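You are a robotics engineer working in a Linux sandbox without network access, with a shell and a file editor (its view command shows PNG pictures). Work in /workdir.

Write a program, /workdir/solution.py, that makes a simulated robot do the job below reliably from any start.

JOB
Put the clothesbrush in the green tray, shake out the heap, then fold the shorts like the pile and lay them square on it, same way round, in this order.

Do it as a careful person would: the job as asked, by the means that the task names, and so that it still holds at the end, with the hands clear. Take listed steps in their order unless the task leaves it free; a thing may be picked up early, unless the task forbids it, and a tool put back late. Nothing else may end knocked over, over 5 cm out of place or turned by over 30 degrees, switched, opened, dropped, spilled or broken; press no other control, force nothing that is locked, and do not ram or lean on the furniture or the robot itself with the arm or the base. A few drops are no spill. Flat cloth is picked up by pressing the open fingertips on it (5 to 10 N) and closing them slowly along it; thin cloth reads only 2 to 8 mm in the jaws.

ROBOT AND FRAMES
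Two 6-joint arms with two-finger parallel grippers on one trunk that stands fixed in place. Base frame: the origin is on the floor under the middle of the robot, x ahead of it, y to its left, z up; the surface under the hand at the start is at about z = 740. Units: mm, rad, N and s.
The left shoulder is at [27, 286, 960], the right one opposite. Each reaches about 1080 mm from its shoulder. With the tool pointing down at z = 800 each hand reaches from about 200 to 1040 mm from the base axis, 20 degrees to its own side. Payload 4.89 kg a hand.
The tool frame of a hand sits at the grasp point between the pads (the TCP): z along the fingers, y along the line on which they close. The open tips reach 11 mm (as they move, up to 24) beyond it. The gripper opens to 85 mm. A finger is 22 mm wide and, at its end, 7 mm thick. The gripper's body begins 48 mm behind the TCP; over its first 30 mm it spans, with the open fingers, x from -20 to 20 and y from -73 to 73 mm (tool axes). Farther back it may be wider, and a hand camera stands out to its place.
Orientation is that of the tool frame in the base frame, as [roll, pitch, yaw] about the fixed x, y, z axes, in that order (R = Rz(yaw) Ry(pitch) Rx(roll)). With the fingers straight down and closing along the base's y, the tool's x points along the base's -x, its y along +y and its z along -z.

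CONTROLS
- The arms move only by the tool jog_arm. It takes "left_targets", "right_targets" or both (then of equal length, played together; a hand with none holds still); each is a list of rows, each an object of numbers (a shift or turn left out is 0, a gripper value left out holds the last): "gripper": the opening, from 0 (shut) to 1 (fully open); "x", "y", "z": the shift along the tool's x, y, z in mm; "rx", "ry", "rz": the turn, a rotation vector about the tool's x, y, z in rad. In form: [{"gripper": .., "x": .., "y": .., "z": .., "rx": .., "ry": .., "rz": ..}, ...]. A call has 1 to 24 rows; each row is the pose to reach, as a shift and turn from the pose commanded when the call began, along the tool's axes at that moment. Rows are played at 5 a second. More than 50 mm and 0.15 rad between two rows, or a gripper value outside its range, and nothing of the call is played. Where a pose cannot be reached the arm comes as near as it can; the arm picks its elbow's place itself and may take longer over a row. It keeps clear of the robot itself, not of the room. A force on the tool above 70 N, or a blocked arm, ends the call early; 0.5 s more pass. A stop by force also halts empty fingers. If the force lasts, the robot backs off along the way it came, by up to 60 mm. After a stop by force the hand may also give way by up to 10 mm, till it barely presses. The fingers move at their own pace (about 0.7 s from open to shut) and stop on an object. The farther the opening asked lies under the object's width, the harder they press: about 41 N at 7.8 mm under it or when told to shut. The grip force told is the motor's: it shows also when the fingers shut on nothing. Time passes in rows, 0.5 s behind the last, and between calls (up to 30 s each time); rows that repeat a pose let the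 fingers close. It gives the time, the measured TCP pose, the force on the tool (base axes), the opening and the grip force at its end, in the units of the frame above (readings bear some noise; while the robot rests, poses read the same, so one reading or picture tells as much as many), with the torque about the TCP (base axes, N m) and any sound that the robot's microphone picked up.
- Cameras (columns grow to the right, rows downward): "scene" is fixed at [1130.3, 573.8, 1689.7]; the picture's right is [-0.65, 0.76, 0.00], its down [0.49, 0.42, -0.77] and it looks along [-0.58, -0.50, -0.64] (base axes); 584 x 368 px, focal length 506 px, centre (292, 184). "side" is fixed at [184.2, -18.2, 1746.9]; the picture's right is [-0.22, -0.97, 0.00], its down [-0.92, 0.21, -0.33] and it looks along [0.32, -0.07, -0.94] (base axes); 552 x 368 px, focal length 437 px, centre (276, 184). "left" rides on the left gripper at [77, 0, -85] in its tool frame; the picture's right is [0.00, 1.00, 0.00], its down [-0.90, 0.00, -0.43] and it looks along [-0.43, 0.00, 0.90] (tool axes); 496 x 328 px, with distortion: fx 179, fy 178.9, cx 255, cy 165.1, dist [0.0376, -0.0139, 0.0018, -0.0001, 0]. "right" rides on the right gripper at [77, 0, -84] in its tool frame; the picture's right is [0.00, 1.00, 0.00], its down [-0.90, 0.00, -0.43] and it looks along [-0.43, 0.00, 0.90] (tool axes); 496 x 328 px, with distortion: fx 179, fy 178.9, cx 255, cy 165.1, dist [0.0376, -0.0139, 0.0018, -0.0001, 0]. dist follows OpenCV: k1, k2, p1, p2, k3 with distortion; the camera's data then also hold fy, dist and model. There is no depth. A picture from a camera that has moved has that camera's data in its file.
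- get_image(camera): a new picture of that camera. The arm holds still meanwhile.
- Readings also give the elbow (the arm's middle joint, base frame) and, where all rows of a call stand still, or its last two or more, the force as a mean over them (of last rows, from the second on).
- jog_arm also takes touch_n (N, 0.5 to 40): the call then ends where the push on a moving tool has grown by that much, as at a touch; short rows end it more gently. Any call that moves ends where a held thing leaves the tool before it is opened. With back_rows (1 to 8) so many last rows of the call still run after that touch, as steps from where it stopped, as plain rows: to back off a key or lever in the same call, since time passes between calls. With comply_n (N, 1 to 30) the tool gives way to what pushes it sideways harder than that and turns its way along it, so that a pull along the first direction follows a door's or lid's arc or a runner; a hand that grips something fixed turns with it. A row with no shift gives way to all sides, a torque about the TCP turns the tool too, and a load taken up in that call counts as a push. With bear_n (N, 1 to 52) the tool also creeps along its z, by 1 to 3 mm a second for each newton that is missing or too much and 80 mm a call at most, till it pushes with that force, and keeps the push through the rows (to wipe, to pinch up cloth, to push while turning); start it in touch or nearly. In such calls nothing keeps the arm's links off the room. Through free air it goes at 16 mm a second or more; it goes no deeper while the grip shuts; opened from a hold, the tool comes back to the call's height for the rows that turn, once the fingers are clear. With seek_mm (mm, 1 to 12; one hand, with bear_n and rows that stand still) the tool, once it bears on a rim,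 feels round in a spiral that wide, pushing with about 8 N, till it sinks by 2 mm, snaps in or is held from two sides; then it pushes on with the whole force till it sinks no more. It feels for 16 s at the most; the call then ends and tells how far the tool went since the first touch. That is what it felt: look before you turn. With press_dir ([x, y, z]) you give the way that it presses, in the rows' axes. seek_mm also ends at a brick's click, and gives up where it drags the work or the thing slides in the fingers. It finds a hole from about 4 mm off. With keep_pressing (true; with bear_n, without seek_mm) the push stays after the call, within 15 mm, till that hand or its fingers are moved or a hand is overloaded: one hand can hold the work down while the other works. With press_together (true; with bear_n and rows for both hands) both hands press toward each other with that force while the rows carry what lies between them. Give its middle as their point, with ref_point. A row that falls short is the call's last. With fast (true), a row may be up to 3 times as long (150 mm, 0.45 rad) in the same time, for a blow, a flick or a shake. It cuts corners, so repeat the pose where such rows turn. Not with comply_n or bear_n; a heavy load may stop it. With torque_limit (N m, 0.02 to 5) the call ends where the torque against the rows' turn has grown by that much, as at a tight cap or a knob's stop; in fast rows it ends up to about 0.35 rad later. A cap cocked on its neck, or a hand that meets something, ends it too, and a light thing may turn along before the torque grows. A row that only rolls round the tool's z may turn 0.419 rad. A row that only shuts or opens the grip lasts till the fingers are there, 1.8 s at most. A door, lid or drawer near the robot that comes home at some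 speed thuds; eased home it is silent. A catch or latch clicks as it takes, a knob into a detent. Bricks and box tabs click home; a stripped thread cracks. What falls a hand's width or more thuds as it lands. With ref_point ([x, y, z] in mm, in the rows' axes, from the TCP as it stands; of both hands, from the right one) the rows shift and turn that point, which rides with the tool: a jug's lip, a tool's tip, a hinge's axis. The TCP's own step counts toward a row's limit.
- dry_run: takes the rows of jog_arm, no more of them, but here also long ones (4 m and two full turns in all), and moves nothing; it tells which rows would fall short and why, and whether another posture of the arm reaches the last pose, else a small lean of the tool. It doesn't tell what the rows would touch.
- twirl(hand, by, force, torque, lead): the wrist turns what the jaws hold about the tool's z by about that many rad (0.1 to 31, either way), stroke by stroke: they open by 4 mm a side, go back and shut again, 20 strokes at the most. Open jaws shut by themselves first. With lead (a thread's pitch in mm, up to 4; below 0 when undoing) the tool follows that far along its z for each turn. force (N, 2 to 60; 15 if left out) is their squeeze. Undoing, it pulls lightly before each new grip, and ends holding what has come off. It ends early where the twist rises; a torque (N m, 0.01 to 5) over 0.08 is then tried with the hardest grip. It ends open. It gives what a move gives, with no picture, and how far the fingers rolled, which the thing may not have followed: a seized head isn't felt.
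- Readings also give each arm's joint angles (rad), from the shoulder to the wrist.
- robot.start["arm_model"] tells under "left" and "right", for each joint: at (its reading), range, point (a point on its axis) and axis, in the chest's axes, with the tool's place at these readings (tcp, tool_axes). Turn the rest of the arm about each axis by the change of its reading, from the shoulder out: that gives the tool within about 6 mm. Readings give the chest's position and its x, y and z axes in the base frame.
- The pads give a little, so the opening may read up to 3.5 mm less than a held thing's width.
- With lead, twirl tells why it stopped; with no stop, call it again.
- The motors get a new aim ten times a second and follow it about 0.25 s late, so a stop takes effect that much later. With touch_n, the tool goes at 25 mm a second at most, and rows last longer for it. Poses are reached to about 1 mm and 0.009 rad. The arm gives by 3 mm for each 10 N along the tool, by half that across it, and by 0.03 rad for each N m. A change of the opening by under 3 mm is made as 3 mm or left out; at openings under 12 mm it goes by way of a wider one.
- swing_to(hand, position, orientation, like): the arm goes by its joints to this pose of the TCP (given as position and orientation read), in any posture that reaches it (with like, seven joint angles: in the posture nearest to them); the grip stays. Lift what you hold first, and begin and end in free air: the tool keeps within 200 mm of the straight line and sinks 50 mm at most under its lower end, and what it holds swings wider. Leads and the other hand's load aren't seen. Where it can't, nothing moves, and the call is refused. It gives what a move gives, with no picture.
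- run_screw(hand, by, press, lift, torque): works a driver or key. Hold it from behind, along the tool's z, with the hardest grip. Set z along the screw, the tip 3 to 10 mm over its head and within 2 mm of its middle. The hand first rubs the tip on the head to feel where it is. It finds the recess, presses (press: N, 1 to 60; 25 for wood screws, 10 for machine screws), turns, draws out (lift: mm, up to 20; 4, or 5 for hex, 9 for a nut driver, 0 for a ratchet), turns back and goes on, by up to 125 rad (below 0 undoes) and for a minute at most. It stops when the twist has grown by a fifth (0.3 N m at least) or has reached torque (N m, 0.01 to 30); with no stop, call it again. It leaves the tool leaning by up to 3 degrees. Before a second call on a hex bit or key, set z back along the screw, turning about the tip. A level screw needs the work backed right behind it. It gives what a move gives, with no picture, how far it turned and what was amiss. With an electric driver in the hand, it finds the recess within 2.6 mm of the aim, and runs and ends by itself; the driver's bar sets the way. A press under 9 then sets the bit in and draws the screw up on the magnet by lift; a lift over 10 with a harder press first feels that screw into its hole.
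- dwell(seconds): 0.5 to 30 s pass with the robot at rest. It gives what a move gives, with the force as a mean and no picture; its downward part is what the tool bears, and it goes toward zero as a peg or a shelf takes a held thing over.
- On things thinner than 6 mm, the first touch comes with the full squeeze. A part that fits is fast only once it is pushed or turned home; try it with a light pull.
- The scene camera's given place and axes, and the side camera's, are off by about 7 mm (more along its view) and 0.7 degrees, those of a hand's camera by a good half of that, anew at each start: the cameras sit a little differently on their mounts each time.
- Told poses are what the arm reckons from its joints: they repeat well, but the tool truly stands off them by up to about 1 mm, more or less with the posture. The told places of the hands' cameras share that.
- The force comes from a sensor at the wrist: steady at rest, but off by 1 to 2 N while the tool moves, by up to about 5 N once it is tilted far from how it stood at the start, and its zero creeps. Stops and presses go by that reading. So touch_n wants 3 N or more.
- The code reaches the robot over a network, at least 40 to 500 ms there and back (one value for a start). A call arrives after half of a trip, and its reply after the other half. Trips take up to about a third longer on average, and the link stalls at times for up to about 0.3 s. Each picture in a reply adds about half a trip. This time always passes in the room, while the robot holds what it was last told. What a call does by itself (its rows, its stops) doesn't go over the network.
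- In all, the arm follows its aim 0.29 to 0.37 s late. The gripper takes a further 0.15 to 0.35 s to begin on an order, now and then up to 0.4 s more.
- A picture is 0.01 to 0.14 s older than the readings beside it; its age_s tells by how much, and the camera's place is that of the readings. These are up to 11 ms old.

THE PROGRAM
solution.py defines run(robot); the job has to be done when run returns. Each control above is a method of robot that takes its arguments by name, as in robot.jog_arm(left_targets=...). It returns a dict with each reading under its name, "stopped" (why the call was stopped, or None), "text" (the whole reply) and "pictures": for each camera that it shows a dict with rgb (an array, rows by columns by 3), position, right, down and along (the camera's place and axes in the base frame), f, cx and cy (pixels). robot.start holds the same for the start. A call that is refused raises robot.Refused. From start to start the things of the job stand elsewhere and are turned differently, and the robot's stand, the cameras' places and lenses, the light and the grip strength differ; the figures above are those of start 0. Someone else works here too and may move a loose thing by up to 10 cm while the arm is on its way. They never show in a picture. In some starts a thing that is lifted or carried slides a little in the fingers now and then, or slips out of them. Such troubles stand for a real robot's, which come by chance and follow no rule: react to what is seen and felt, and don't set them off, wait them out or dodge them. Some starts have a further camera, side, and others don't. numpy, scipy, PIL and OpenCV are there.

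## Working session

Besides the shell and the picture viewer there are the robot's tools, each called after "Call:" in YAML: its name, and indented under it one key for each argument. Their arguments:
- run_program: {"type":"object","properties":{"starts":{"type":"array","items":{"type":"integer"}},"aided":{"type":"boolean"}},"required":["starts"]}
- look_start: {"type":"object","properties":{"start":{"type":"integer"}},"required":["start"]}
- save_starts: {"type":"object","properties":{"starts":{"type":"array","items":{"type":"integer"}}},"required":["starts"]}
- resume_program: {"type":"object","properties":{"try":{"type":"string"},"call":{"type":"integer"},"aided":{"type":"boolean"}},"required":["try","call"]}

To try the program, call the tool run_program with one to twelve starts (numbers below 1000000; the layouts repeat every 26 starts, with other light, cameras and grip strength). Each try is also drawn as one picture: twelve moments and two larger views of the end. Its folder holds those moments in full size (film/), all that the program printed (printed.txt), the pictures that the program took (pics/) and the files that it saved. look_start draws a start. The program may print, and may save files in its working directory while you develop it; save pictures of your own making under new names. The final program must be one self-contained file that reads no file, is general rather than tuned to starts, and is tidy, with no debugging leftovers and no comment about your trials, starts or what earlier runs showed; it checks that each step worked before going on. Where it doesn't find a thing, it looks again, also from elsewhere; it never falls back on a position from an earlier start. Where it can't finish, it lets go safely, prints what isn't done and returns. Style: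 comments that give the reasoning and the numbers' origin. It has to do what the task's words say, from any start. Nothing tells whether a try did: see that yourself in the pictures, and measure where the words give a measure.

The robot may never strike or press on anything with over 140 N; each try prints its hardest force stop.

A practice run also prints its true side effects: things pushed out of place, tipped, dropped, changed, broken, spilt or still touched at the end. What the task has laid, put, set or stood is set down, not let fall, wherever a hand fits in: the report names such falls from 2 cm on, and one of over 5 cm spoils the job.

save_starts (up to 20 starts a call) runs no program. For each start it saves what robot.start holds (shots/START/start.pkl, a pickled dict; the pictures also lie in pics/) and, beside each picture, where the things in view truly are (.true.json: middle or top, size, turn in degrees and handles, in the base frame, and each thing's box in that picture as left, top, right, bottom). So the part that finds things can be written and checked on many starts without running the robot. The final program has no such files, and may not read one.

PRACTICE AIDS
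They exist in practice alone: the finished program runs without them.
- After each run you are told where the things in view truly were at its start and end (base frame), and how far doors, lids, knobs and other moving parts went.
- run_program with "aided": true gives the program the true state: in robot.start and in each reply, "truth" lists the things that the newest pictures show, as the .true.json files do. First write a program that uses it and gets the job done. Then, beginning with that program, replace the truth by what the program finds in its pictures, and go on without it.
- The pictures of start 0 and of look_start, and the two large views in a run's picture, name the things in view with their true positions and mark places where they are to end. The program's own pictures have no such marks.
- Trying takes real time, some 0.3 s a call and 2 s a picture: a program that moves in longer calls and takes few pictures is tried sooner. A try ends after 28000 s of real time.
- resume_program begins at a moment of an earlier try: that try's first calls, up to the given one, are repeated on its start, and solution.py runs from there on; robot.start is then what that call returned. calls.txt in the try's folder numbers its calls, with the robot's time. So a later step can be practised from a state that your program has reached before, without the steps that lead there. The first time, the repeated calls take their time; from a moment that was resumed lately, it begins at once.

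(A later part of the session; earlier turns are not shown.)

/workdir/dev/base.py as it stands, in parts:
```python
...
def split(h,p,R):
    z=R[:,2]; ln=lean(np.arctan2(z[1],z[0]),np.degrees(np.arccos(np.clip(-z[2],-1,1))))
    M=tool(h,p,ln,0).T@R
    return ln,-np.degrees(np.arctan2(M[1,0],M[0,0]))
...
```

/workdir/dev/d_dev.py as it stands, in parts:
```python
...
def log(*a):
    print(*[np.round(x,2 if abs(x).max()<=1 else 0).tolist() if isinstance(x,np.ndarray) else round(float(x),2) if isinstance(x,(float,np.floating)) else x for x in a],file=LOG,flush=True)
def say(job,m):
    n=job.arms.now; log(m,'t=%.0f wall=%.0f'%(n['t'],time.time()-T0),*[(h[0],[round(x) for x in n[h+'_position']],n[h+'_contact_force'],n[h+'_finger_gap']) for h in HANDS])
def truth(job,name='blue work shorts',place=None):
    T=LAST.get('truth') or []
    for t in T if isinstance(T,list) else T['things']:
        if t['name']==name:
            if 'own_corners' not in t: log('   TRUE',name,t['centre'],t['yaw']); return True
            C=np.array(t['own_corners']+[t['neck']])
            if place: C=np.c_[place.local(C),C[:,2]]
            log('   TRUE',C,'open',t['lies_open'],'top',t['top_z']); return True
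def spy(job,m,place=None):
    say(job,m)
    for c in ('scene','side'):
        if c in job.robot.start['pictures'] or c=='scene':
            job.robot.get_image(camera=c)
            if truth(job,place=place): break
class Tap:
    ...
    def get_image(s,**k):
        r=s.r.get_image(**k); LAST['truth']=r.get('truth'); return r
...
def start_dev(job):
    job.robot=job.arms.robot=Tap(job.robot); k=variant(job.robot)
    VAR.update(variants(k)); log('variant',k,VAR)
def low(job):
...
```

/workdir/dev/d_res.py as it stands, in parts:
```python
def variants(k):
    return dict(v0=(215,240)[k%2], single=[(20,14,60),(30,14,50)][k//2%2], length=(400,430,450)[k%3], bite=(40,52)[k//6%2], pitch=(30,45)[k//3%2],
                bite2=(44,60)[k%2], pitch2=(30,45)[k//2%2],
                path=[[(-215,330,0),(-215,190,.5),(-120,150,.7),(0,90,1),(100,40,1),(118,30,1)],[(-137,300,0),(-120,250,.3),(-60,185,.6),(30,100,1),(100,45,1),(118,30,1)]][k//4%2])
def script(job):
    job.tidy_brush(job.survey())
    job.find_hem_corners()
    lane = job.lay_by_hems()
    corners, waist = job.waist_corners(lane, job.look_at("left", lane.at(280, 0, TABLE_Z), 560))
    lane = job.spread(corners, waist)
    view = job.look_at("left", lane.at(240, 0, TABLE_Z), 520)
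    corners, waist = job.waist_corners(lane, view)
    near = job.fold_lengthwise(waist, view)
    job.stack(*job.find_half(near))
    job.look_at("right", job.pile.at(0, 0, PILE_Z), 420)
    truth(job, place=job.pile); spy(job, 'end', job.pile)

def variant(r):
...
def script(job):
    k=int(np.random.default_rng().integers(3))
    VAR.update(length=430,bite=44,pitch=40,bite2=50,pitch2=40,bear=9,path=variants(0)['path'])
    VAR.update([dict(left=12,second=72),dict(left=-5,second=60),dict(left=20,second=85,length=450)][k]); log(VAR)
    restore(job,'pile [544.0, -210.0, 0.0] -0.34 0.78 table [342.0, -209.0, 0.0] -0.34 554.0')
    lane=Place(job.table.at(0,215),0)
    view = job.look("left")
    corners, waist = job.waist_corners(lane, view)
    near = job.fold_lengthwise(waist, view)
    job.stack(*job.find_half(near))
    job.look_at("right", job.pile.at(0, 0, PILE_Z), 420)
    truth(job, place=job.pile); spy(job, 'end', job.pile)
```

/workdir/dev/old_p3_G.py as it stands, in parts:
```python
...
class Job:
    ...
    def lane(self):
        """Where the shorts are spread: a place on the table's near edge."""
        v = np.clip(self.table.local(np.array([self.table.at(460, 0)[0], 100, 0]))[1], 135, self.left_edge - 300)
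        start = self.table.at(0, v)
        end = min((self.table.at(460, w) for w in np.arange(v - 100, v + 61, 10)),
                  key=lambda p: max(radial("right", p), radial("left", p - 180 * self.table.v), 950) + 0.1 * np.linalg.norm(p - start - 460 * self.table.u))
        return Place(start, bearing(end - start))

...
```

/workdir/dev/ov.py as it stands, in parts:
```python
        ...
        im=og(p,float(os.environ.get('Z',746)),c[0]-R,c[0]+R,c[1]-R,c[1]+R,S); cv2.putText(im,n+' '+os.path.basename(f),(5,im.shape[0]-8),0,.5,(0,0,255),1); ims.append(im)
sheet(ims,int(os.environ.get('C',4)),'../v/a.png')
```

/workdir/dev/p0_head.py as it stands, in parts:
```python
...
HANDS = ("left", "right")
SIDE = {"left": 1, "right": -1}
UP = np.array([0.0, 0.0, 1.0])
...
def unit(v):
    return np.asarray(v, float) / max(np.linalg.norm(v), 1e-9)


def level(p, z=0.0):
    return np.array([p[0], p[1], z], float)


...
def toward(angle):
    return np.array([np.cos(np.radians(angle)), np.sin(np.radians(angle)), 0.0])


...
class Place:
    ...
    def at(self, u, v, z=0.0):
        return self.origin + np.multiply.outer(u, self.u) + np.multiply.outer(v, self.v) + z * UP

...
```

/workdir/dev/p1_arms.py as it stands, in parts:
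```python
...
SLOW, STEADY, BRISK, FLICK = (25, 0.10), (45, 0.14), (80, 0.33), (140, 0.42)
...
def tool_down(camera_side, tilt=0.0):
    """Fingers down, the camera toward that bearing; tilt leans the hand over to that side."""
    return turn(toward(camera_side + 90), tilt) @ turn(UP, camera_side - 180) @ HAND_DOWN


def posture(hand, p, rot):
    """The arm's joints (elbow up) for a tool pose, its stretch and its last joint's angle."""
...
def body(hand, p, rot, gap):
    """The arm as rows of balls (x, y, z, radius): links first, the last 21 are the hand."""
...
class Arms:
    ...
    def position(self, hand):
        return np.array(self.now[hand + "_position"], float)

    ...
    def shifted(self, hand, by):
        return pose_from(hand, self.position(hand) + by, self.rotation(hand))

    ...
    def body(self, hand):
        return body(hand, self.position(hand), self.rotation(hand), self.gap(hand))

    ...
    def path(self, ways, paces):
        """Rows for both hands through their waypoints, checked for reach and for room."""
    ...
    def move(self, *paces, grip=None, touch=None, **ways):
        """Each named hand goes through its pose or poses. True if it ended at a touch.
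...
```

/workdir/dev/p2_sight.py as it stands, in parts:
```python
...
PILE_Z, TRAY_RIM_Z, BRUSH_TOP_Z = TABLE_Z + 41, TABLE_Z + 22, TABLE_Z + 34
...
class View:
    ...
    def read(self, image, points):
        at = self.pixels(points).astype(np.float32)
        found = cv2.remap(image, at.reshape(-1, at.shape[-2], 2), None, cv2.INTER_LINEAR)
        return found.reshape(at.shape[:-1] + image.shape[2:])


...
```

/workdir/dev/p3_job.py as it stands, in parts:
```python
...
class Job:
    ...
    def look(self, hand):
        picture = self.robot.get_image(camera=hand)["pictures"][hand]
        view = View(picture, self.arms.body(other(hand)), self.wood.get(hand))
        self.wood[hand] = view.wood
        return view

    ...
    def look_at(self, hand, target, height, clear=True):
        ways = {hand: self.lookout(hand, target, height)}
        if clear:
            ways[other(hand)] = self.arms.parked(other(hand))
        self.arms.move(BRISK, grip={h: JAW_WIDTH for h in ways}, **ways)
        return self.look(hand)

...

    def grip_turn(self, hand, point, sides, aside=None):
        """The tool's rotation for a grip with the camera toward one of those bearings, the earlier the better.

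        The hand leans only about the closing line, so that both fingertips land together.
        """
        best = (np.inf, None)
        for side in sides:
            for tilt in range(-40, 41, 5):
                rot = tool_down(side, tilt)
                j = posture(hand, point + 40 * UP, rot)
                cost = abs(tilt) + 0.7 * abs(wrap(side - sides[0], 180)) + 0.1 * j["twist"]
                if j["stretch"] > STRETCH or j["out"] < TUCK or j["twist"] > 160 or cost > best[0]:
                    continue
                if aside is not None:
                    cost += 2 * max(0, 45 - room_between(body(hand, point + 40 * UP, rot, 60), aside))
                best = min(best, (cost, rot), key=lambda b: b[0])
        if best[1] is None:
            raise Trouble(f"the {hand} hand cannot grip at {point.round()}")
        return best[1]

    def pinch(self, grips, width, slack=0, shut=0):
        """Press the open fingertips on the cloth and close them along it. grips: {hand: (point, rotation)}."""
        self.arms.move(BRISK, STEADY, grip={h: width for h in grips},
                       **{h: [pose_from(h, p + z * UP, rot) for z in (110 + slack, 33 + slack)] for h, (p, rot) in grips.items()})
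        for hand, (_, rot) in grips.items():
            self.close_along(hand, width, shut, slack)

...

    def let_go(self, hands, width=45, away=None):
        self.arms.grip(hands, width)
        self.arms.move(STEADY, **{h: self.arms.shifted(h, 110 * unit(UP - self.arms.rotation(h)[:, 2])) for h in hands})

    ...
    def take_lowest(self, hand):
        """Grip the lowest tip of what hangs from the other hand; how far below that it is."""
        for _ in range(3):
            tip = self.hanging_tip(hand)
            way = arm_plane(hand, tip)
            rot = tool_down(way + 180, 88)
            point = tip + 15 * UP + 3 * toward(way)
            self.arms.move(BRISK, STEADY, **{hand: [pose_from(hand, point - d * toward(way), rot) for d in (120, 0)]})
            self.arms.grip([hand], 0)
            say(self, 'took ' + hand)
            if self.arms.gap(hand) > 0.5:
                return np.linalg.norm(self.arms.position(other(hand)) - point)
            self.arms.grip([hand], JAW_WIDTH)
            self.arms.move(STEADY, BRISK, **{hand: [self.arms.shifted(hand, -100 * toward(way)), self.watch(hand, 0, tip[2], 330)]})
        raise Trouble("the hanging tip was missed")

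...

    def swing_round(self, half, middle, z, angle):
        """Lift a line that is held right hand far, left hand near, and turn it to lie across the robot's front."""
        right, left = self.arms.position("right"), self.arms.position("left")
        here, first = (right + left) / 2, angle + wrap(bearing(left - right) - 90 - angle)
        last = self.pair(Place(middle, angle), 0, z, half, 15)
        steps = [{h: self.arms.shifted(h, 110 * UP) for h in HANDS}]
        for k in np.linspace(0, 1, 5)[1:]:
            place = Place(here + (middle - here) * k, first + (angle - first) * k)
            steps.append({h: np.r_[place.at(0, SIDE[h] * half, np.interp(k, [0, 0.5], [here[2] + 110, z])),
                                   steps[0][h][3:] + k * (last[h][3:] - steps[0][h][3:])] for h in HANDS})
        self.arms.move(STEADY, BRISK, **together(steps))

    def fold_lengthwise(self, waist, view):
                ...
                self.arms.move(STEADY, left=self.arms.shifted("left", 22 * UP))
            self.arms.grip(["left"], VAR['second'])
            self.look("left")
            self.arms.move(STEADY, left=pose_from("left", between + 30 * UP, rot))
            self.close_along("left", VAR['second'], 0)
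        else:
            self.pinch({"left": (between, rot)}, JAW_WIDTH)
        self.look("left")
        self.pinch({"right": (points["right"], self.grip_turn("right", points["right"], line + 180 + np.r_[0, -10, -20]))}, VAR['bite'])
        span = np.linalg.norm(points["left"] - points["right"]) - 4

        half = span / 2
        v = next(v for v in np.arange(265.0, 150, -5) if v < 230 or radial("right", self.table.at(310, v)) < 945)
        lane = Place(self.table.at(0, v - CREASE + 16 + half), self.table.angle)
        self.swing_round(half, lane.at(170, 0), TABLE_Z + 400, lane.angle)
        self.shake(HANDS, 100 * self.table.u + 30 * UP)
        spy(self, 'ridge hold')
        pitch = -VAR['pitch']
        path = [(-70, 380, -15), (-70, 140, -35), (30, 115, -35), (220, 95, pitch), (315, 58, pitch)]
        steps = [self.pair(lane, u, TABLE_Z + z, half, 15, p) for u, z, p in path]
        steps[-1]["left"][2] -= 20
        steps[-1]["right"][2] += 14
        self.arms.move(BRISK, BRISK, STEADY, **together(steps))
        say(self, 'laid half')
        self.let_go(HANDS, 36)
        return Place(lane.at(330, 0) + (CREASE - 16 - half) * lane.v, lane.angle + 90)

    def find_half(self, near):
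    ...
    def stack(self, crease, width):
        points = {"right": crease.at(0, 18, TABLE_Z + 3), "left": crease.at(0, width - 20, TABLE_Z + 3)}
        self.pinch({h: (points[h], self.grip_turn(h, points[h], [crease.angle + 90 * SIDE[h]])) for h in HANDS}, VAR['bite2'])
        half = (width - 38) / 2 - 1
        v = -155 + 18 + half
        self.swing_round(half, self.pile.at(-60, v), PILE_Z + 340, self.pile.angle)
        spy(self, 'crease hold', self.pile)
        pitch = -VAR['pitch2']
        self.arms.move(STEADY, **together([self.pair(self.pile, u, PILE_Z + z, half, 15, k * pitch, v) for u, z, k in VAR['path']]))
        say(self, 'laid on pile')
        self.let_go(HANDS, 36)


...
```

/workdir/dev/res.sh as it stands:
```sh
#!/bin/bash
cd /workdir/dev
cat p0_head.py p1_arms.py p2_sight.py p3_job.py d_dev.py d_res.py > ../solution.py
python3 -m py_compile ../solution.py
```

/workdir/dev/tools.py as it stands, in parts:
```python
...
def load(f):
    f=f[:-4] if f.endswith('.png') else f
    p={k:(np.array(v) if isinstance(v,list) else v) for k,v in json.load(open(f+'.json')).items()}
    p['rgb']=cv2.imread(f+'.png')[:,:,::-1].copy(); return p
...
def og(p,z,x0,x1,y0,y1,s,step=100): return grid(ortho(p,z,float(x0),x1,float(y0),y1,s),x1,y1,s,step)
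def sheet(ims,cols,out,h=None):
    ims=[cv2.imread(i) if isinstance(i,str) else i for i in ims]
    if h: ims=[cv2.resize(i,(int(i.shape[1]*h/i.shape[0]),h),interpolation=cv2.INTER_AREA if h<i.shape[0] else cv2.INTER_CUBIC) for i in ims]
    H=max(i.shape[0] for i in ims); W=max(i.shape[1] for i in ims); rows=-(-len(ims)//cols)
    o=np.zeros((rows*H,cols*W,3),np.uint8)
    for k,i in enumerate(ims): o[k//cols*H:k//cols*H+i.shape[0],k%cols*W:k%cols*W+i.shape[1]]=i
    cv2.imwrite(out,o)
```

```bash
cd /workdir/dev; cat > seq.py <<'EOF'
import sys,os,glob
from tools import *
# seq.py folder[:i,j]... raw pictures (not 000), negative indices allowed; prefix o = ortho
ims=[]; H=int(os.environ.get('H',330))
for a in sys.argv[1:]:
    n=a.split(':')[0]; d=f'../runs/{n}/pics/'
    fs=[f for f in sorted(glob.glob(d+'*.png')) if '/000_' not in f]
    for i in a.split(':')[1].split(',') if ':' in a else map(str,range(len(fs))):
        k=int(i.lstrip('o'))
        if not -len(fs)<=k<len(fs): continue
        f=fs[k]; p=load(f)
        if i[0]=='o':
            R=float(os.environ.get('R',300)); al=p['along']-.3*p['down']; c=p['position']+al*(745-p['position'][2])/al[2]
            im=og(p,float(os.environ.get('Z',750)),c[0]-R,c[0]+R,c[1]-R,c[1]+R,2*R/H)
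        else: im=cv2.imread(f)
        im=np.uint8(255*(im/255.)**.8); cv2.putText(im,n.replace('_start',' s')+' '+os.path.basename(f)[:-4],(5,im.shape[0]-8),0,.5,(0,0,255),1); ims.append(im)
sheet(ims,int(os.environ.get('C',4)),'../v/a.png',h=H)
EOF
python3 seq.py 015_start4:-4,-3,-2,o-1 016_start4:-4,-3,-2,o-1
```

```text
(no output)
```

View /workdir/v/a.png

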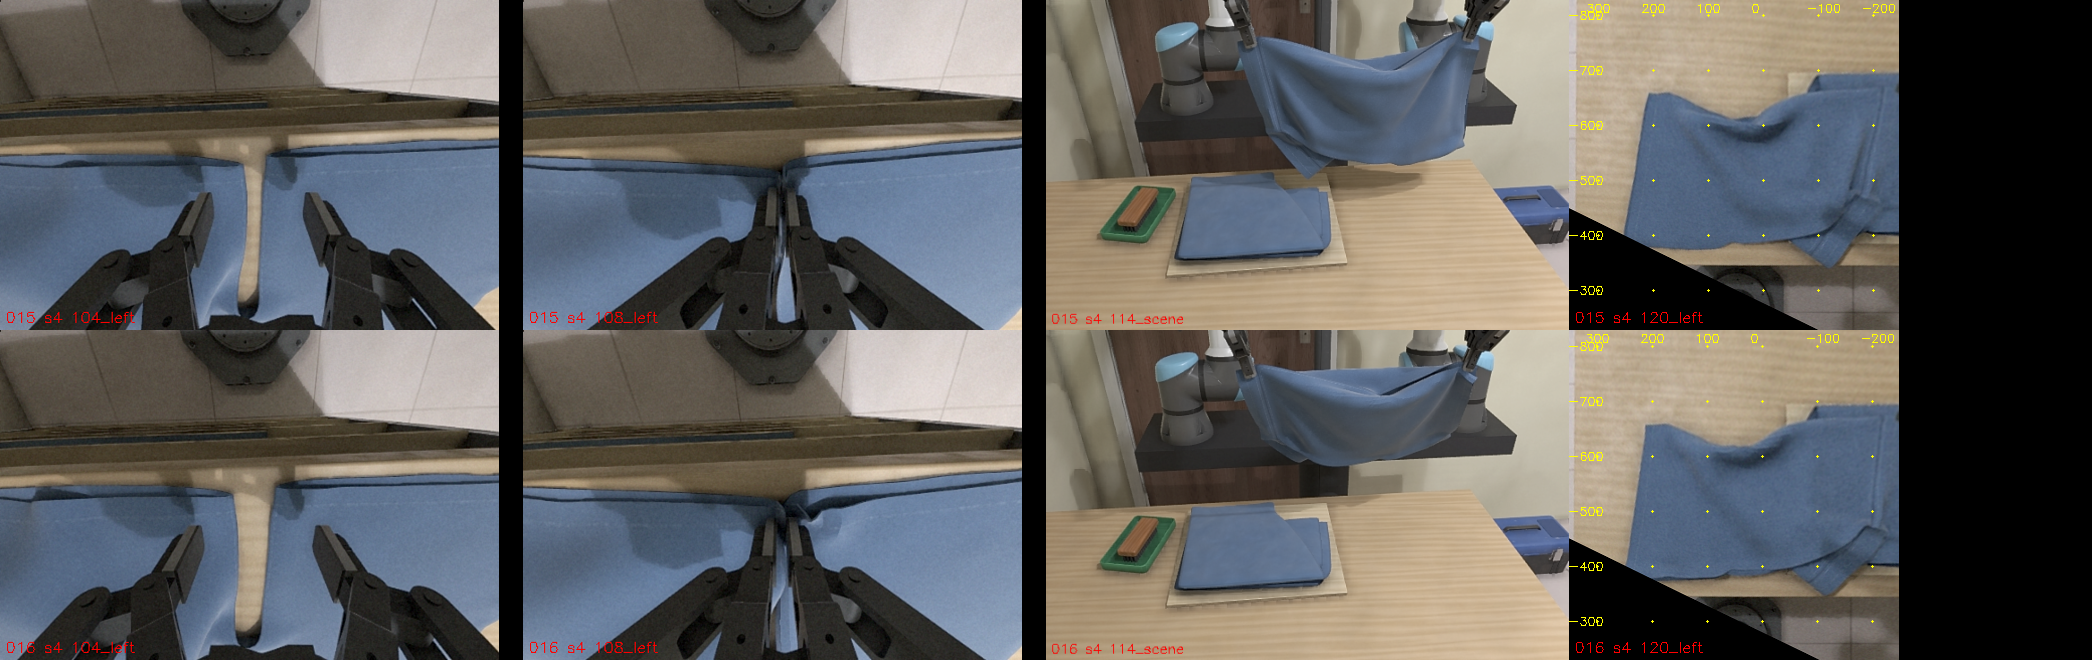

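```bash
cd /workdir/dev; python3 - <<'EOF'
s=open('p3_job.py').read()
s=s.replace('''        span = np.linalg.norm(points["left"] - points["right"]) - 4
''','''        self.arms.move(SLOW, **{h: self.arms.shifted(h, 6 * UP) for h in HANDS})
        say(self, 'raised')
        for _ in range(8):
            self.arms.move(SLOW, right=self.arms.shifted("right", -4 * toward(line)))
            say(self, 'pull')
            pull = (np.array(self.arms.now["right_contact_force"]) - self.arms.now["left_contact_force"]) @ toward(line) / 2
            if pull > VAR['pull']:
                break
        self.look("left"); self.look("right")
        span = np.linalg.norm(self.arms.position("left") - self.arms.position("right"))
''')
open('p3_job.py','w').write(s)
s=open('d_res.py').read()
s=s.replace("var_a","var_b")
s=s.replace("    k=int(np.random.default_rng().integers(3))\n","    k=VAR['k']\n")
s=s.replace("[dict(left=12,second=72),dict(left=-5,second=60),dict(left=20,second=85,length=450)][k]); log(VAR)","[dict(left=0,second=52,bite=36,pull=4),dict(left=None,length=365,bite=36,pull=4)][k])")
s=s.replace("    job.stack(*job.find_half(near))\n    job.look_at(\"right\", job.pile.at(0, 0, PILE_Z), 420)\n    truth(job, place=job.pile); spy(job, 'end', job.pile)\n'''","XX")
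i=s.rindex("    job.stack(*job.find_half(near))")
s=s[:i]+"    job.find_half(near)\n"
open('d_res.py','w').write(s)
s=open('d_dev.py').read()
s=s.replace("VAR.update(variants(k)); log('variant',k,VAR)","VAR.update(variants(k),k=k); log('variant',k)")
open('d_dev.py','w').write(s)
EOF
cat > lr.sh <<'EOF'
#!/bin/bash
# lr.sh folder... : whole log, compact
for r in "$@"; do echo "== $r"; grep -v '^ *[~^]*$\|^  File\|^    [a-z*]\|^      ' /workdir/runs/$r/log.txt | sed -e 's/\.0\b//g' -e "s/[(),']//g" -e 's/ wall=[0-9]*//' | cut -c1-200; done
EOF
chmod +x lr.sh; ./res.sh
```

```text
(no output)
```

Call:
resume_program:
  try: "013_start4"
  call: 75
  aided: true

```text
start 4: the program ran to its end; ended at 187 s after 30 calls; force stops 0; side effects: none; picture: runs/017_start4/film.png
truly, at the start (base frame, mm): clothesbrush middle [763.0, -146.0, 757.0], turned 81.0 degrees; brush tray top [510.0, -471.0, 744.0], turned 77.0 degrees; blue work shorts middle [600.0, 239.0, 742.0], its own corners (two of the hem, then the upper outer ends) [[805.0, 23.0, 742.0], [808.0, 33.0, 748.0], [354.0, 226.0, 751.0], [353.0, 222.0, 744.0]], the middle of its top edge [386.0, 391.0, 691.0], 50% lying open; folded blue shorts middle [549.0, -209.0, 773.0], turned 91.0 degrees; green tray middle [510.0, -471.0, 751.0], turned 77.0 degrees; folded blue shorts middle [556.0, -207.0, 757.0], turned 89.0 degrees; plywood board middle [545.0, -215.0, 744.0], turned 90.0 degrees
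truly, at the end (base frame, mm): clothesbrush middle [511.0, -470.0, 761.0], turned -12.0 degrees; brush tray top [510.0, -471.0, 744.0], turned 77.0 degrees; blue work shorts middle [514.0, 34.0, 759.0], its own corners (two of the hem, then the upper outer ends) [[385.0, 261.0, 745.0], [384.0, 264.0, 741.0], [462.0, -183.0, 783.0], [462.0, -171.0, 800.0]], the middle of its top edge [648.0, -226.0, 790.0], 49% lying open; folded blue shorts middle [549.0, -209.0, 773.0], turned 91.0 degrees; folded blue shorts middle [556.0, -207.0, 757.0], turned 89.0 degrees; plywood board middle [545.0, -215.0, 744.0], turned 90.0 degrees
```

Call:
resume_program:
  try: "013_start4"
  call: 75
  aided: true

```text
start 4: the program ran to its end; ended at 150 s after 7 calls; force stops 0; side effects: work shorts is still touched; picture: runs/018_start4/film.png
truly, at the start (base frame, mm): clothesbrush middle [763.0, -146.0, 757.0], turned 81.0 degrees; brush tray top [510.0, -471.0, 744.0], turned 77.0 degrees; blue work shorts middle [600.0, 239.0, 742.0], its own corners (two of the hem, then the upper outer ends) [[805.0, 23.0, 742.0], [808.0, 33.0, 748.0], [354.0, 226.0, 751.0], [353.0, 222.0, 744.0]], the middle of its top edge [386.0, 391.0, 691.0], 50% lying open; folded blue shorts middle [549.0, -209.0, 773.0], turned 91.0 degrees; green tray middle [510.0, -471.0, 751.0], turned 77.0 degrees; folded blue shorts middle [556.0, -207.0, 757.0], turned 89.0 degrees; plywood board middle [545.0, -215.0, 744.0], turned 90.0 degrees
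truly, at the end (base frame, mm): clothesbrush middle [511.0, -470.0, 761.0], turned -12.0 degrees; brush tray top [510.0, -471.0, 744.0], turned 77.0 degrees; blue work shorts middle [587.0, 16.0, 753.0], its own corners (two of the hem, then the upper outer ends) [[355.0, -249.0, 750.0], [366.0, 305.0, 746.0], [817.0, 186.0, 741.0], [799.0, -177.0, 747.0]], the middle of its top edge [824.0, 1.0, 753.0], 89% lying open; plywood board middle [545.0, -215.0, 744.0], turned 90.0 degrees; folded blue shorts middle [549.0, -209.0, 773.0], turned 91.0 degrees; folded blue shorts middle [556.0, -207.0, 757.0], turned 89.0 degrees; blue job board middle [513.0, -255.0, 485.0], turned 90.0 degrees
```

```bash
cd /workdir/dev; ./lr.sh 017_start4 018_start4; python3 seq.py 017_start4:-4,-3,-2,o-1 018_start4:-4,-3,-2,o-1
```

```text
== 017_start4
variant 0
waist [813 186 744] [792 -176 744] 362.58
   TRUE [[359 -272 751] [372 322 744] [812 193 741] [801 -183 744] [824 2 744]] open 0.9 top 789
gap [388 21 740] 68 A [802 5 740]
pinched left t=140 l [389 22 766] [0.2 1.1 9.3] 17.7 r [380 -469 1180] [-0.5 0.2 0] 85.1
pinched left t=154 l [389 21 766] [0 -1.3 8.7] 6 r [380 -469 1180] [-0.5 0.2 -0.1] 85.1
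pinched right t=161 l [389 21 766] [0.5 -1.2 6.9] 5.5 r [801 4 766] [-2 -0.7 9.6] 8.7
raised t=162 l [388 21 768] [0.2 -0.4 -0.6] 3.7 r [801 5 767] [-0.1 0.1 0.6] 8.5
pull t=163 l [388 21 768] [0 -0.4 -0.2] 3.7 r [805 4 768] [-1.3 0.5 0.5] 8.5
pull t=164 l [388 21 768] [-0.2 -0.1 -0.1] 3.7 r [809 4 767] [-1.6 0.1 0.5] 8.5
pull t=165 l [388 21 768] [0 -0.1 -0.3] 3.7 r [813 4 767] [-1.9 0.2 0.4] 8.5
pull t=166 l [388 21 768] [0 -0.3 -0.5] 3.7 r [817 4 767] [-2.4 0.2 0.2] 8.5
pull t=167 l [388 21 768] [0.8 -0.3 -0.4] 3.7 r [820 3 767] [-3 0.3 0.3] 8.5
pull t=168 l [389 21 768] [1.8 -0.2 -0.4] 3.7 r [824 3 766] [-3.9 0.4 1.1] 8.5
pull t=169 l [389 21 769] [3.4 0.1 -0.5] 3.7 r [827 3 767] [-5.9 0 0.5] 8.5
ridge hold t=176 l [513 225 1140] [-0.5 -1.4 -1.4] 3.7 r [513 -212 1140] [-0.5 1.7 -1.3] 8.1
   TRUE [[402 268 881] [429 259 871] [468 -180 945] [443 -174 945] [511 -231 1121]] open 0.25 top 1132
laid half t=181 l [660 226 778] [2 -3 0.1] 3.7 r [656 -213 812] [-1.7 0.9 -0.2] 3.7
half [191 194 193 196 199 199 202 205 205 208 207 210 177] crease 7.81 sides 34.62 277.77
   TRUE [[205 290 745] [208 291 741] [-238 210 783] [-226 210 800] [-280 24 790]] open 0.49 top 809
== 018_start4
variant 1
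waist [813 186 744] [792 -176 744] 362.58
   TRUE [[359 -272 751] [372 322 744] [812 193 741] [801 -183 744] [824 2 744]] open 0.9 top 789
gap [453 15 740] 54 A [802 5 740]
pinched left t=141 l [453 14 766] [0.5 -3 7.4] 0 r [380 -469 1179] [-0.4 0.1 -0.2] 85.1
pinched right t=149 l [452 14 766] [0.7 -1.5 7.1] 0 r [801 4 766] [-1.7 -0.5 9.4] 8.7
stopped: stopped in row 1 left hand: the held thing left the tool; the commanded pose is now the measured one
Traceback most recent call last:
<run_path>.Slipped: stopped in row 1 left hand: the held thing left the tool; the commanded pose is now the measured one
```

View /workdir/v/a.png

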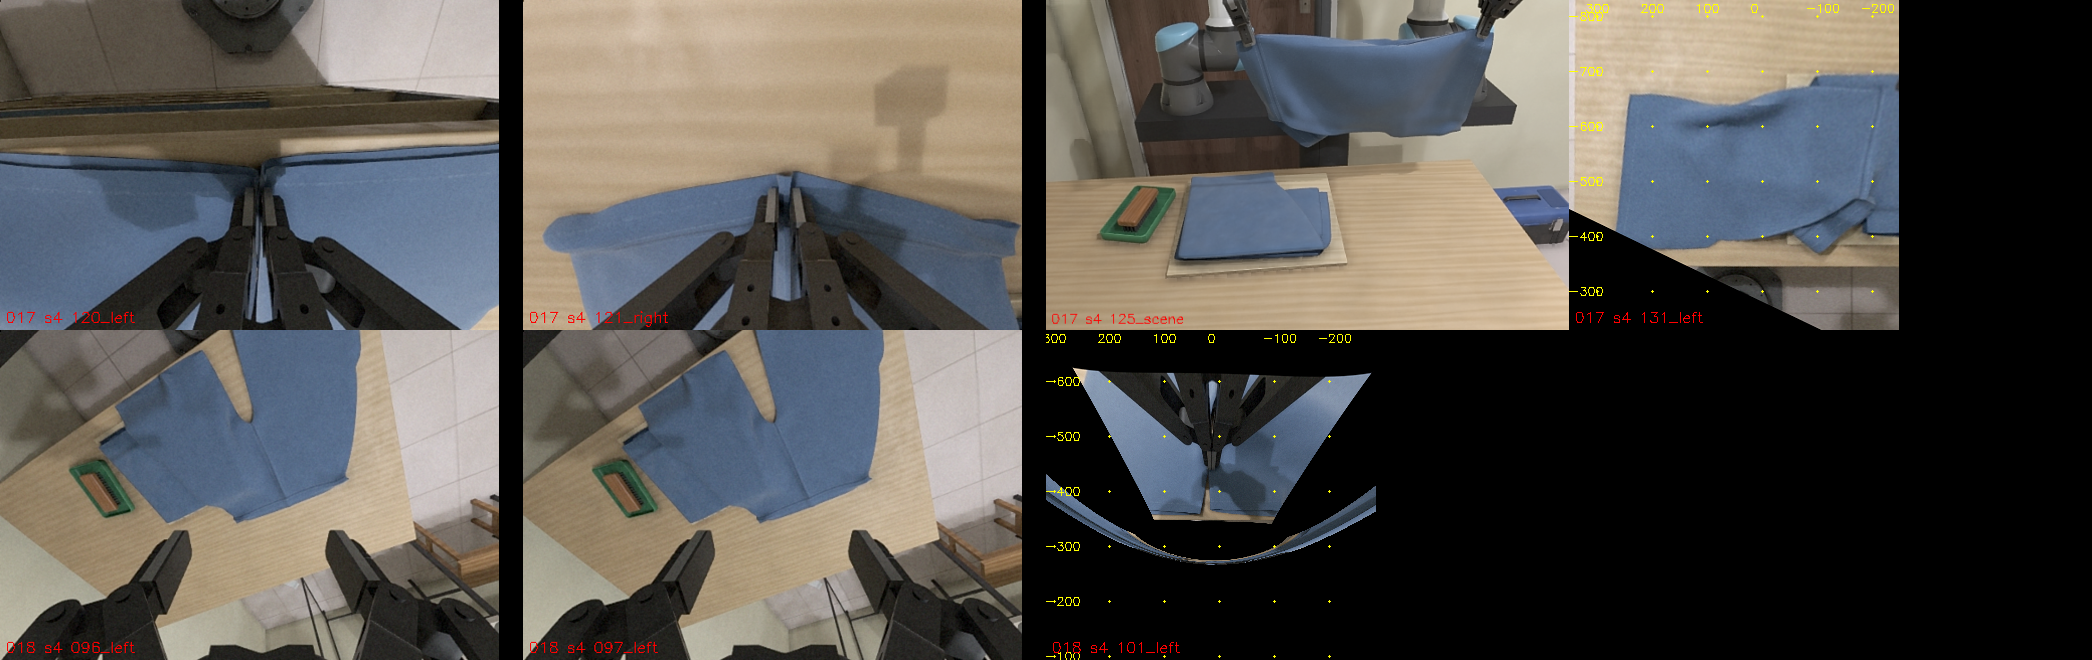

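```bash
cd /workdir/dev; ls ../runs/017_start4/film; for s in 0 1 2 3 4 5 6 7 8 9 10 11 12 13; do echo -n "$s:"; ls ../shots/$s/pics | grep -c side.png; done | tr '\n' ' '; python3 - <<'EOF'
from tools import *
d='../runs/017_start4/'
fs=sorted(glob.glob(d+'film/*'))
ims=[cv2.imread(f) for f in fs[-3:]]+[cv2.resize(cv2.imread(d+'pics/131_left.png')[20:220,100:400],None,fx=2.4,fy=2.4,interpolation=cv2.INTER_CUBIC)]
print([i.shape for i in ims])
sheet(ims,2,'../v/a.png',h=480)
EOF
```

```text
00_132s.png
01_140s.png
02_140s.png
03_153s.png
04_162s.png
05_162s.png
06_173s.png
07_173s.png
08_176s.png
09_187s.png
10_187s.png
11_187s.png
0:1 1:1 2:1 3:1 4:1 5:1 6:1 7:1 8:1 9:1 10:1 11:1 12:1 13:1 [(400, 640, 3), (400, 640, 3), (400, 640, 3), (480, 720, 3)]
```

View /workdir/v/a.png

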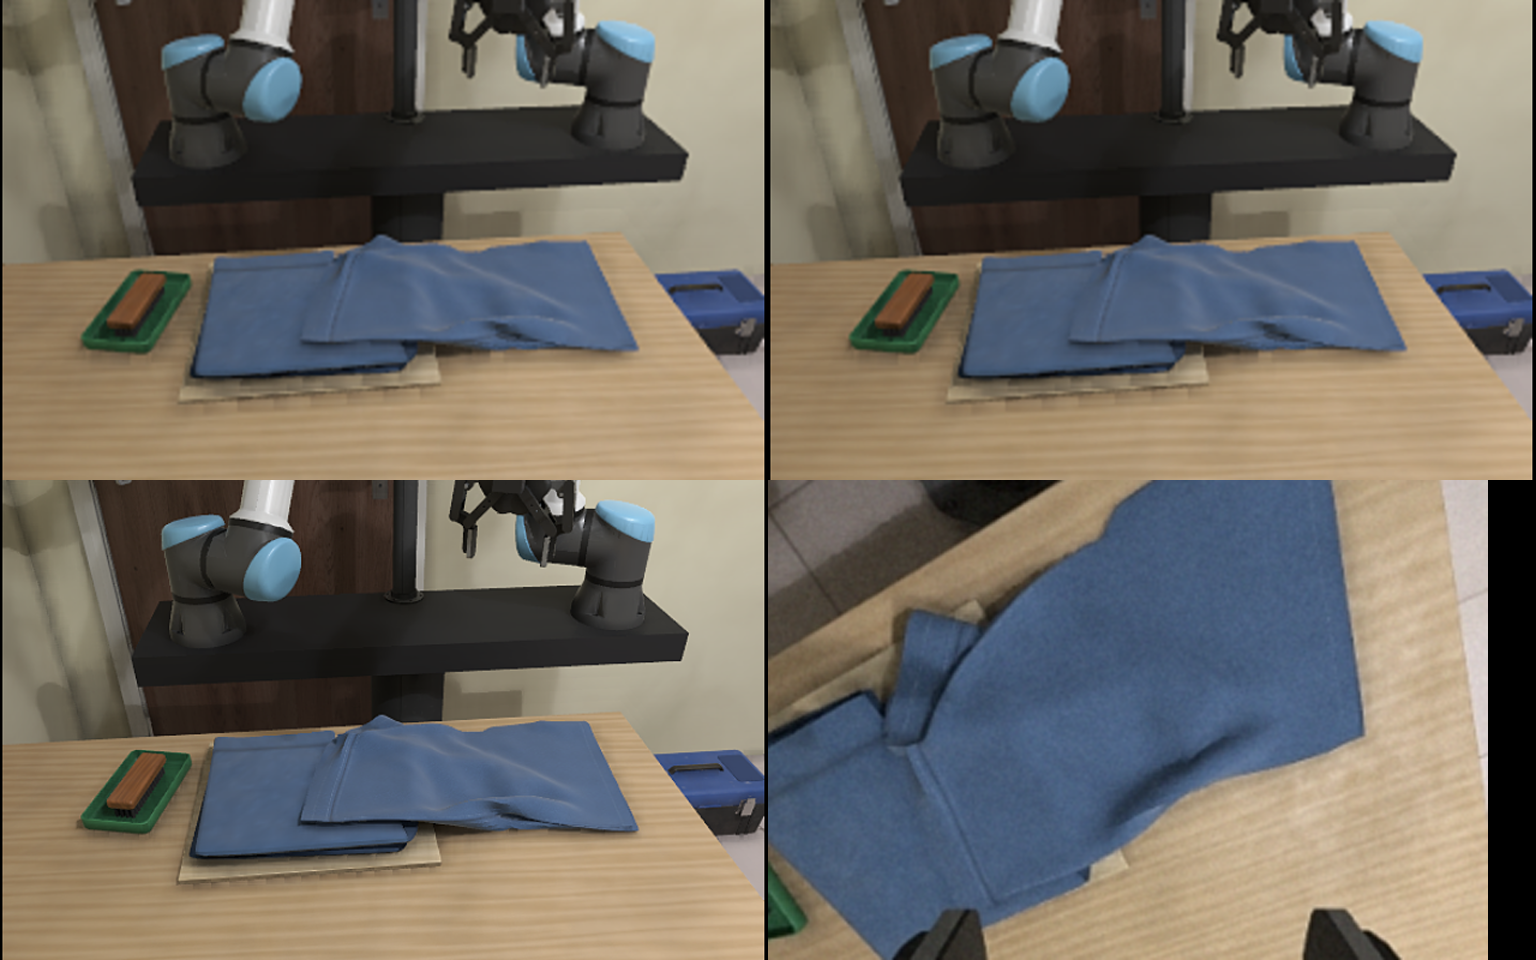

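```bash
cd /workdir/dev; cat > t_room.py <<'EOF'
exec(open('p0_head.py').read()+open('p1_arms.py').read())
for d in (190,220,250):
  for tl,tr in ((0,0),(15,0),(15,15),(0,-15),(15,-15)):
    a=body('left',np.array([407,63,850.]),tool_down(180,tl),50); b=body('right',np.array([407+d,63,850.]),tool_down(0,tr),50)
    D=np.linalg.norm(a[:,None,:3]-b[None,:,:3],axis=2)-a[:,None,3]-b[None,:,3]
    print(d,tl,tr,round(D.min()),np.unravel_index(D.argmin(),D.shape))
print({k:np.round(v) if np.max(np.abs(v))>2 else np.round(v,2) for k,v in posture('right',np.array([600,63,850.]),tool_down(0,0)).items()})
EOF
python3 t_room.py
```

```text
190 0 0 13 (np.int64(31), np.int64(27))
190 15 0 66 (np.int64(34), np.int64(27))
190 15 15 124 (np.int64(31), np.int64(27))
190 0 -15 -17 (np.int64(34), np.int64(26))
190 15 -15 15 (np.int64(34), np.int64(27))
220 0 0 35 (np.int64(31), np.int64(27))
220 15 0 90 (np.int64(34), np.int64(27))
220 15 15 149 (np.int64(32), np.int64(8))
220 0 -15 -3 (np.int64(34), np.int64(27))
220 15 -15 35 (np.int64(35), np.int64(27))
250 0 0 59 (np.int64(31), np.int64(27))
250 15 0 115 (np.int64(34), np.int64(27))
250 15 15 131 (np.int64(32), np.int64(8))
250 0 -15 14 (np.int64(34), np.int64(27))
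250 15 -15 57 (np.int64(35), np.int64(27))
{'elbow': array([ 292., -277., 1286.]), 'end': array([ 582.,  -98., 1092.]), 'knuckle': array([ 515.,   10., 1092.]), 'wrist': array([ 600.,   63., 1092.]), 'inward': array([-0.53,  0.85, -0.  ]), 'link': array([0.85, 0.53, 0.  ]), 'stretch': np.float64(627.0), 'out': np.float64(613.0), 'twist': np.float64(148.0)}
```

```bash
cd /workdir/dev; python3 - <<'EOF'
s=open('p3_job.py').read()
a=s.index('''        self.arms.move(SLOW, **{h: self.arms.shifted(h, 6 * UP) for h in HANDS})'''); b=s.index("        half = span / 2\n")
s=s[:a]+'''        half = self.tighten(VAR['pull'], 12) / 2
'''+s[b+len("        half = span / 2\n"):]
s=s.replace('''    def let_go(''','''    def tighten(self, pull, rise=0):
        """Draw the hands apart until the cloth between them pulls that hard; their distance then."""
        line = unit(level(self.arms.position("left") - self.arms.position("right")))
        for step in range(10):
            self.arms.move(SLOW, **{h: self.arms.shifted(h, 2.5 * SIDE[h] * line + rise * (step == 0) * UP) for h in HANDS})
            tension = min(-SIDE[h] * line @ self.arms.now[h + "_contact_force"] for h in HANDS)
            if tension > pull:
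                break
        span = np.linalg.norm(self.arms.position("left") - self.arms.position("right"))
        say(self, 'tight %d %.0f' % (step, span))
        return span

    def let_go(''')
s=s.replace("def grip_turn(self, hand, point, sides, aside=None):","def grip_turn(self, hand, point, sides, aside=None, lean=0):").replace("cost = abs(tilt) + 0.7","cost = abs(tilt - lean) + 0.7")
s=s.replace("[crease.angle + 90 * SIDE[h]])) for h in HANDS}, VAR['bite2'])\n        half = (width - 38) / 2 - 1\n","[crease.angle + 90 * SIDE[h]], lean=10)) for h in HANDS}, VAR['bite2'])\n        half = self.tighten(VAR['pull2'], 12) / 2\n")
s=s.replace("def swing_round(self, half, middle, z, angle):","def swing_round(self, half, middle, z, angle, lean):").replace("0, z, half, 15)","0, z, half, lean)")
s=s.replace("TABLE_Z + 400, lane.angle)","TABLE_Z + 400, lane.angle, VAR['lean'])").replace("TABLE_Z + z, half, 15, p)","TABLE_Z + z, half, VAR['lean'], p)")
s=s.replace("PILE_Z + 340, self.pile.angle)","PILE_Z + 340, self.pile.angle, VAR['lean2'])").replace("PILE_Z + z, half, 15, k","PILE_Z + z, half, VAR['lean2'], k")
s=s.replace("        spy(self, 'ridge hold')\n","        spy(self, 'ridge hold'); self.robot.get_image(camera='side')\n")
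s=s.replace('''        self.look("left")
        self.pinch({"right"''','''        self.pinch({"right"''').replace('''            self.look("left")\n''','')
open('p3_job.py','w').write(s)
s=open('d_res.py').read()
s=s.replace("var_b","var_c")
s=s.replace("[dict(left=0,second=52,bite=36,pull=4),dict(left=None,length=365,bite=36,pull=4)][k])","[dict(left=0,second=56,bite=76,pull=2.5,lean=30,lean2=20,pull2=2,bite2=70)][k])")
i=s.rindex("    job.find_half(near)")
s=s[:i]+'''    job.stack(*job.find_half(near))
    job.look_at("right", job.pile.at(0, 0, PILE_Z), 420)
    truth(job, place=job.pile); job.robot.get_image(camera='scene')
'''
open('d_res.py','w').write(s)
EOF
./res.sh
```

```text
(no output)
```

Call:
resume_program:
  try: "013_start4"
  call: 75
  aided: true

```text
start 4: the program ran to its end; ended at 219 s after 39 calls; force stops 0; side effects: none; picture: runs/019_start4/film.png
truly, at the start (base frame, mm): clothesbrush middle [763.0, -146.0, 757.0], turned 81.0 degrees; brush tray top [510.0, -471.0, 744.0], turned 77.0 degrees; blue work shorts middle [600.0, 239.0, 742.0], its own corners (two of the hem, then the upper outer ends) [[805.0, 23.0, 742.0], [808.0, 33.0, 748.0], [354.0, 226.0, 751.0], [353.0, 222.0, 744.0]], the middle of its top edge [386.0, 391.0, 691.0], 50% lying open; folded blue shorts middle [549.0, -209.0, 773.0], turned 91.0 degrees; green tray middle [510.0, -471.0, 751.0], turned 77.0 degrees; folded blue shorts middle [556.0, -207.0, 757.0], turned 89.0 degrees; plywood board middle [545.0, -215.0, 744.0], turned 90.0 degrees
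truly, at the end (base frame, mm): clothesbrush middle [511.0, -470.0, 761.0], turned -12.0 degrees; brush tray top [510.0, -471.0, 744.0], turned 77.0 degrees; blue work shorts middle [543.0, -244.0, 793.0], its own corners (two of the hem, then the upper outer ends) [[490.0, -93.0, 782.0], [460.0, -94.0, 785.0], [381.0, -200.0, 783.0], [404.0, -192.0, 821.0]], the middle of its top edge [384.0, -366.0, 789.0], 30% lying open; folded blue shorts middle [549.0, -209.0, 773.0], turned 91.0 degrees; folded blue shorts middle [557.0, -207.0, 757.0], turned 89.0 degrees; plywood board middle [545.0, -215.0, 744.0], turned 90.0 degrees
```

```bash
cd /workdir/dev; ./lr.sh 019_start4; C=3 H=380 python3 seq.py 019_start4:-6,-5,o-4,-3,o-2,-1
```

```text
== 019_start4
variant 0
waist [813 186 744] [792 -176 744] 362.58
   TRUE [[359 -272 751] [372 322 744] [812 193 741] [801 -183 744] [824 2 744]] open 0.9 top 789
gap [388 21 740] 68 A [802 5 740]
pinched left t=140 l [389 22 766] [-0.1 0.3 9.5] 17.7 r [380 -469 1180] [-0.1 -0.2 -0.3] 85.1
pinched left t=154 l [388 20 766] [0.3 -1.2 8.3] 6 r [380 -469 1180] [-0.4 0.3 -0.2] 85.1
pinched right t=162 l [388 20 766] [0.7 -1.4 8.6] 5.5 r [801 4 766] [0.7 0.4 9] 6.4
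tight 4 437 t=168 l [376 22 775] [4.1 0 -0.5] 3.7 r [813 4 773] [-4.4 0.2 -0.2] 6
ridge hold t=173 l [515 223 1140] [0 -2 -0.1] 3.7 r [511 -212 1141] [-0.7 1 -1.4] 3.2
   TRUE [[338 256 931] [385 239 898] [458 -180 974] [418 -168 989] [512 -232 1136]] open 0.32 top 1155
laid half t=178 l [660 223 778] [2.1 -3.6 1.1] 3.7 r [656 -212 811] [-2 0.6 -0.6] 3.2
half [182 182 181 184 184 184 187 187 190 190 192 192 174] crease -7.41 sides 22.53 271.68
   TRUE [[189 288 748] [190 287 742] [-243 187 784] [-227 186 802] [-282 5 791]] open 0.47 top 814
pinched left t=197 l [421 48 769] [-0.2 -0.4 9.2] 7.1 r [632 48 778] [-0.3 0.2 0.7] 70.4
pinched right t=201 l [421 48 769] [0 -0.6 9.4] 7.1 r [634 48 769] [-1 -1 10] 8.5
tight 3 230 t=205 l [412 49 777] [3.2 0.5 0.1] 6.4 r [641 48 776] [-5.6 -0.2 0.4] 6.9
crease hold t=208 l [483 -118 1120] [0.4 -1 -0.8] 4.8 r [485 -346 1120] [0.2 1 -1.8] 6.4
   TRUE [[3 91 942] [-46 109 908] [-54 8 838] [-122 10 860] [-102 -121 843]] open 0.09 top 1129
laid on pile t=213 l [663 -118 812] [0.7 -3.2 1.1] 4.4 r [660 -347 811] [-3.5 0.1 1.9] 6.4
   TRUE [[-55 117 782] [-85 115 785] [-163 9 783] [-140 17 821] [-159 -157 789]] open 0.3 top 821
```

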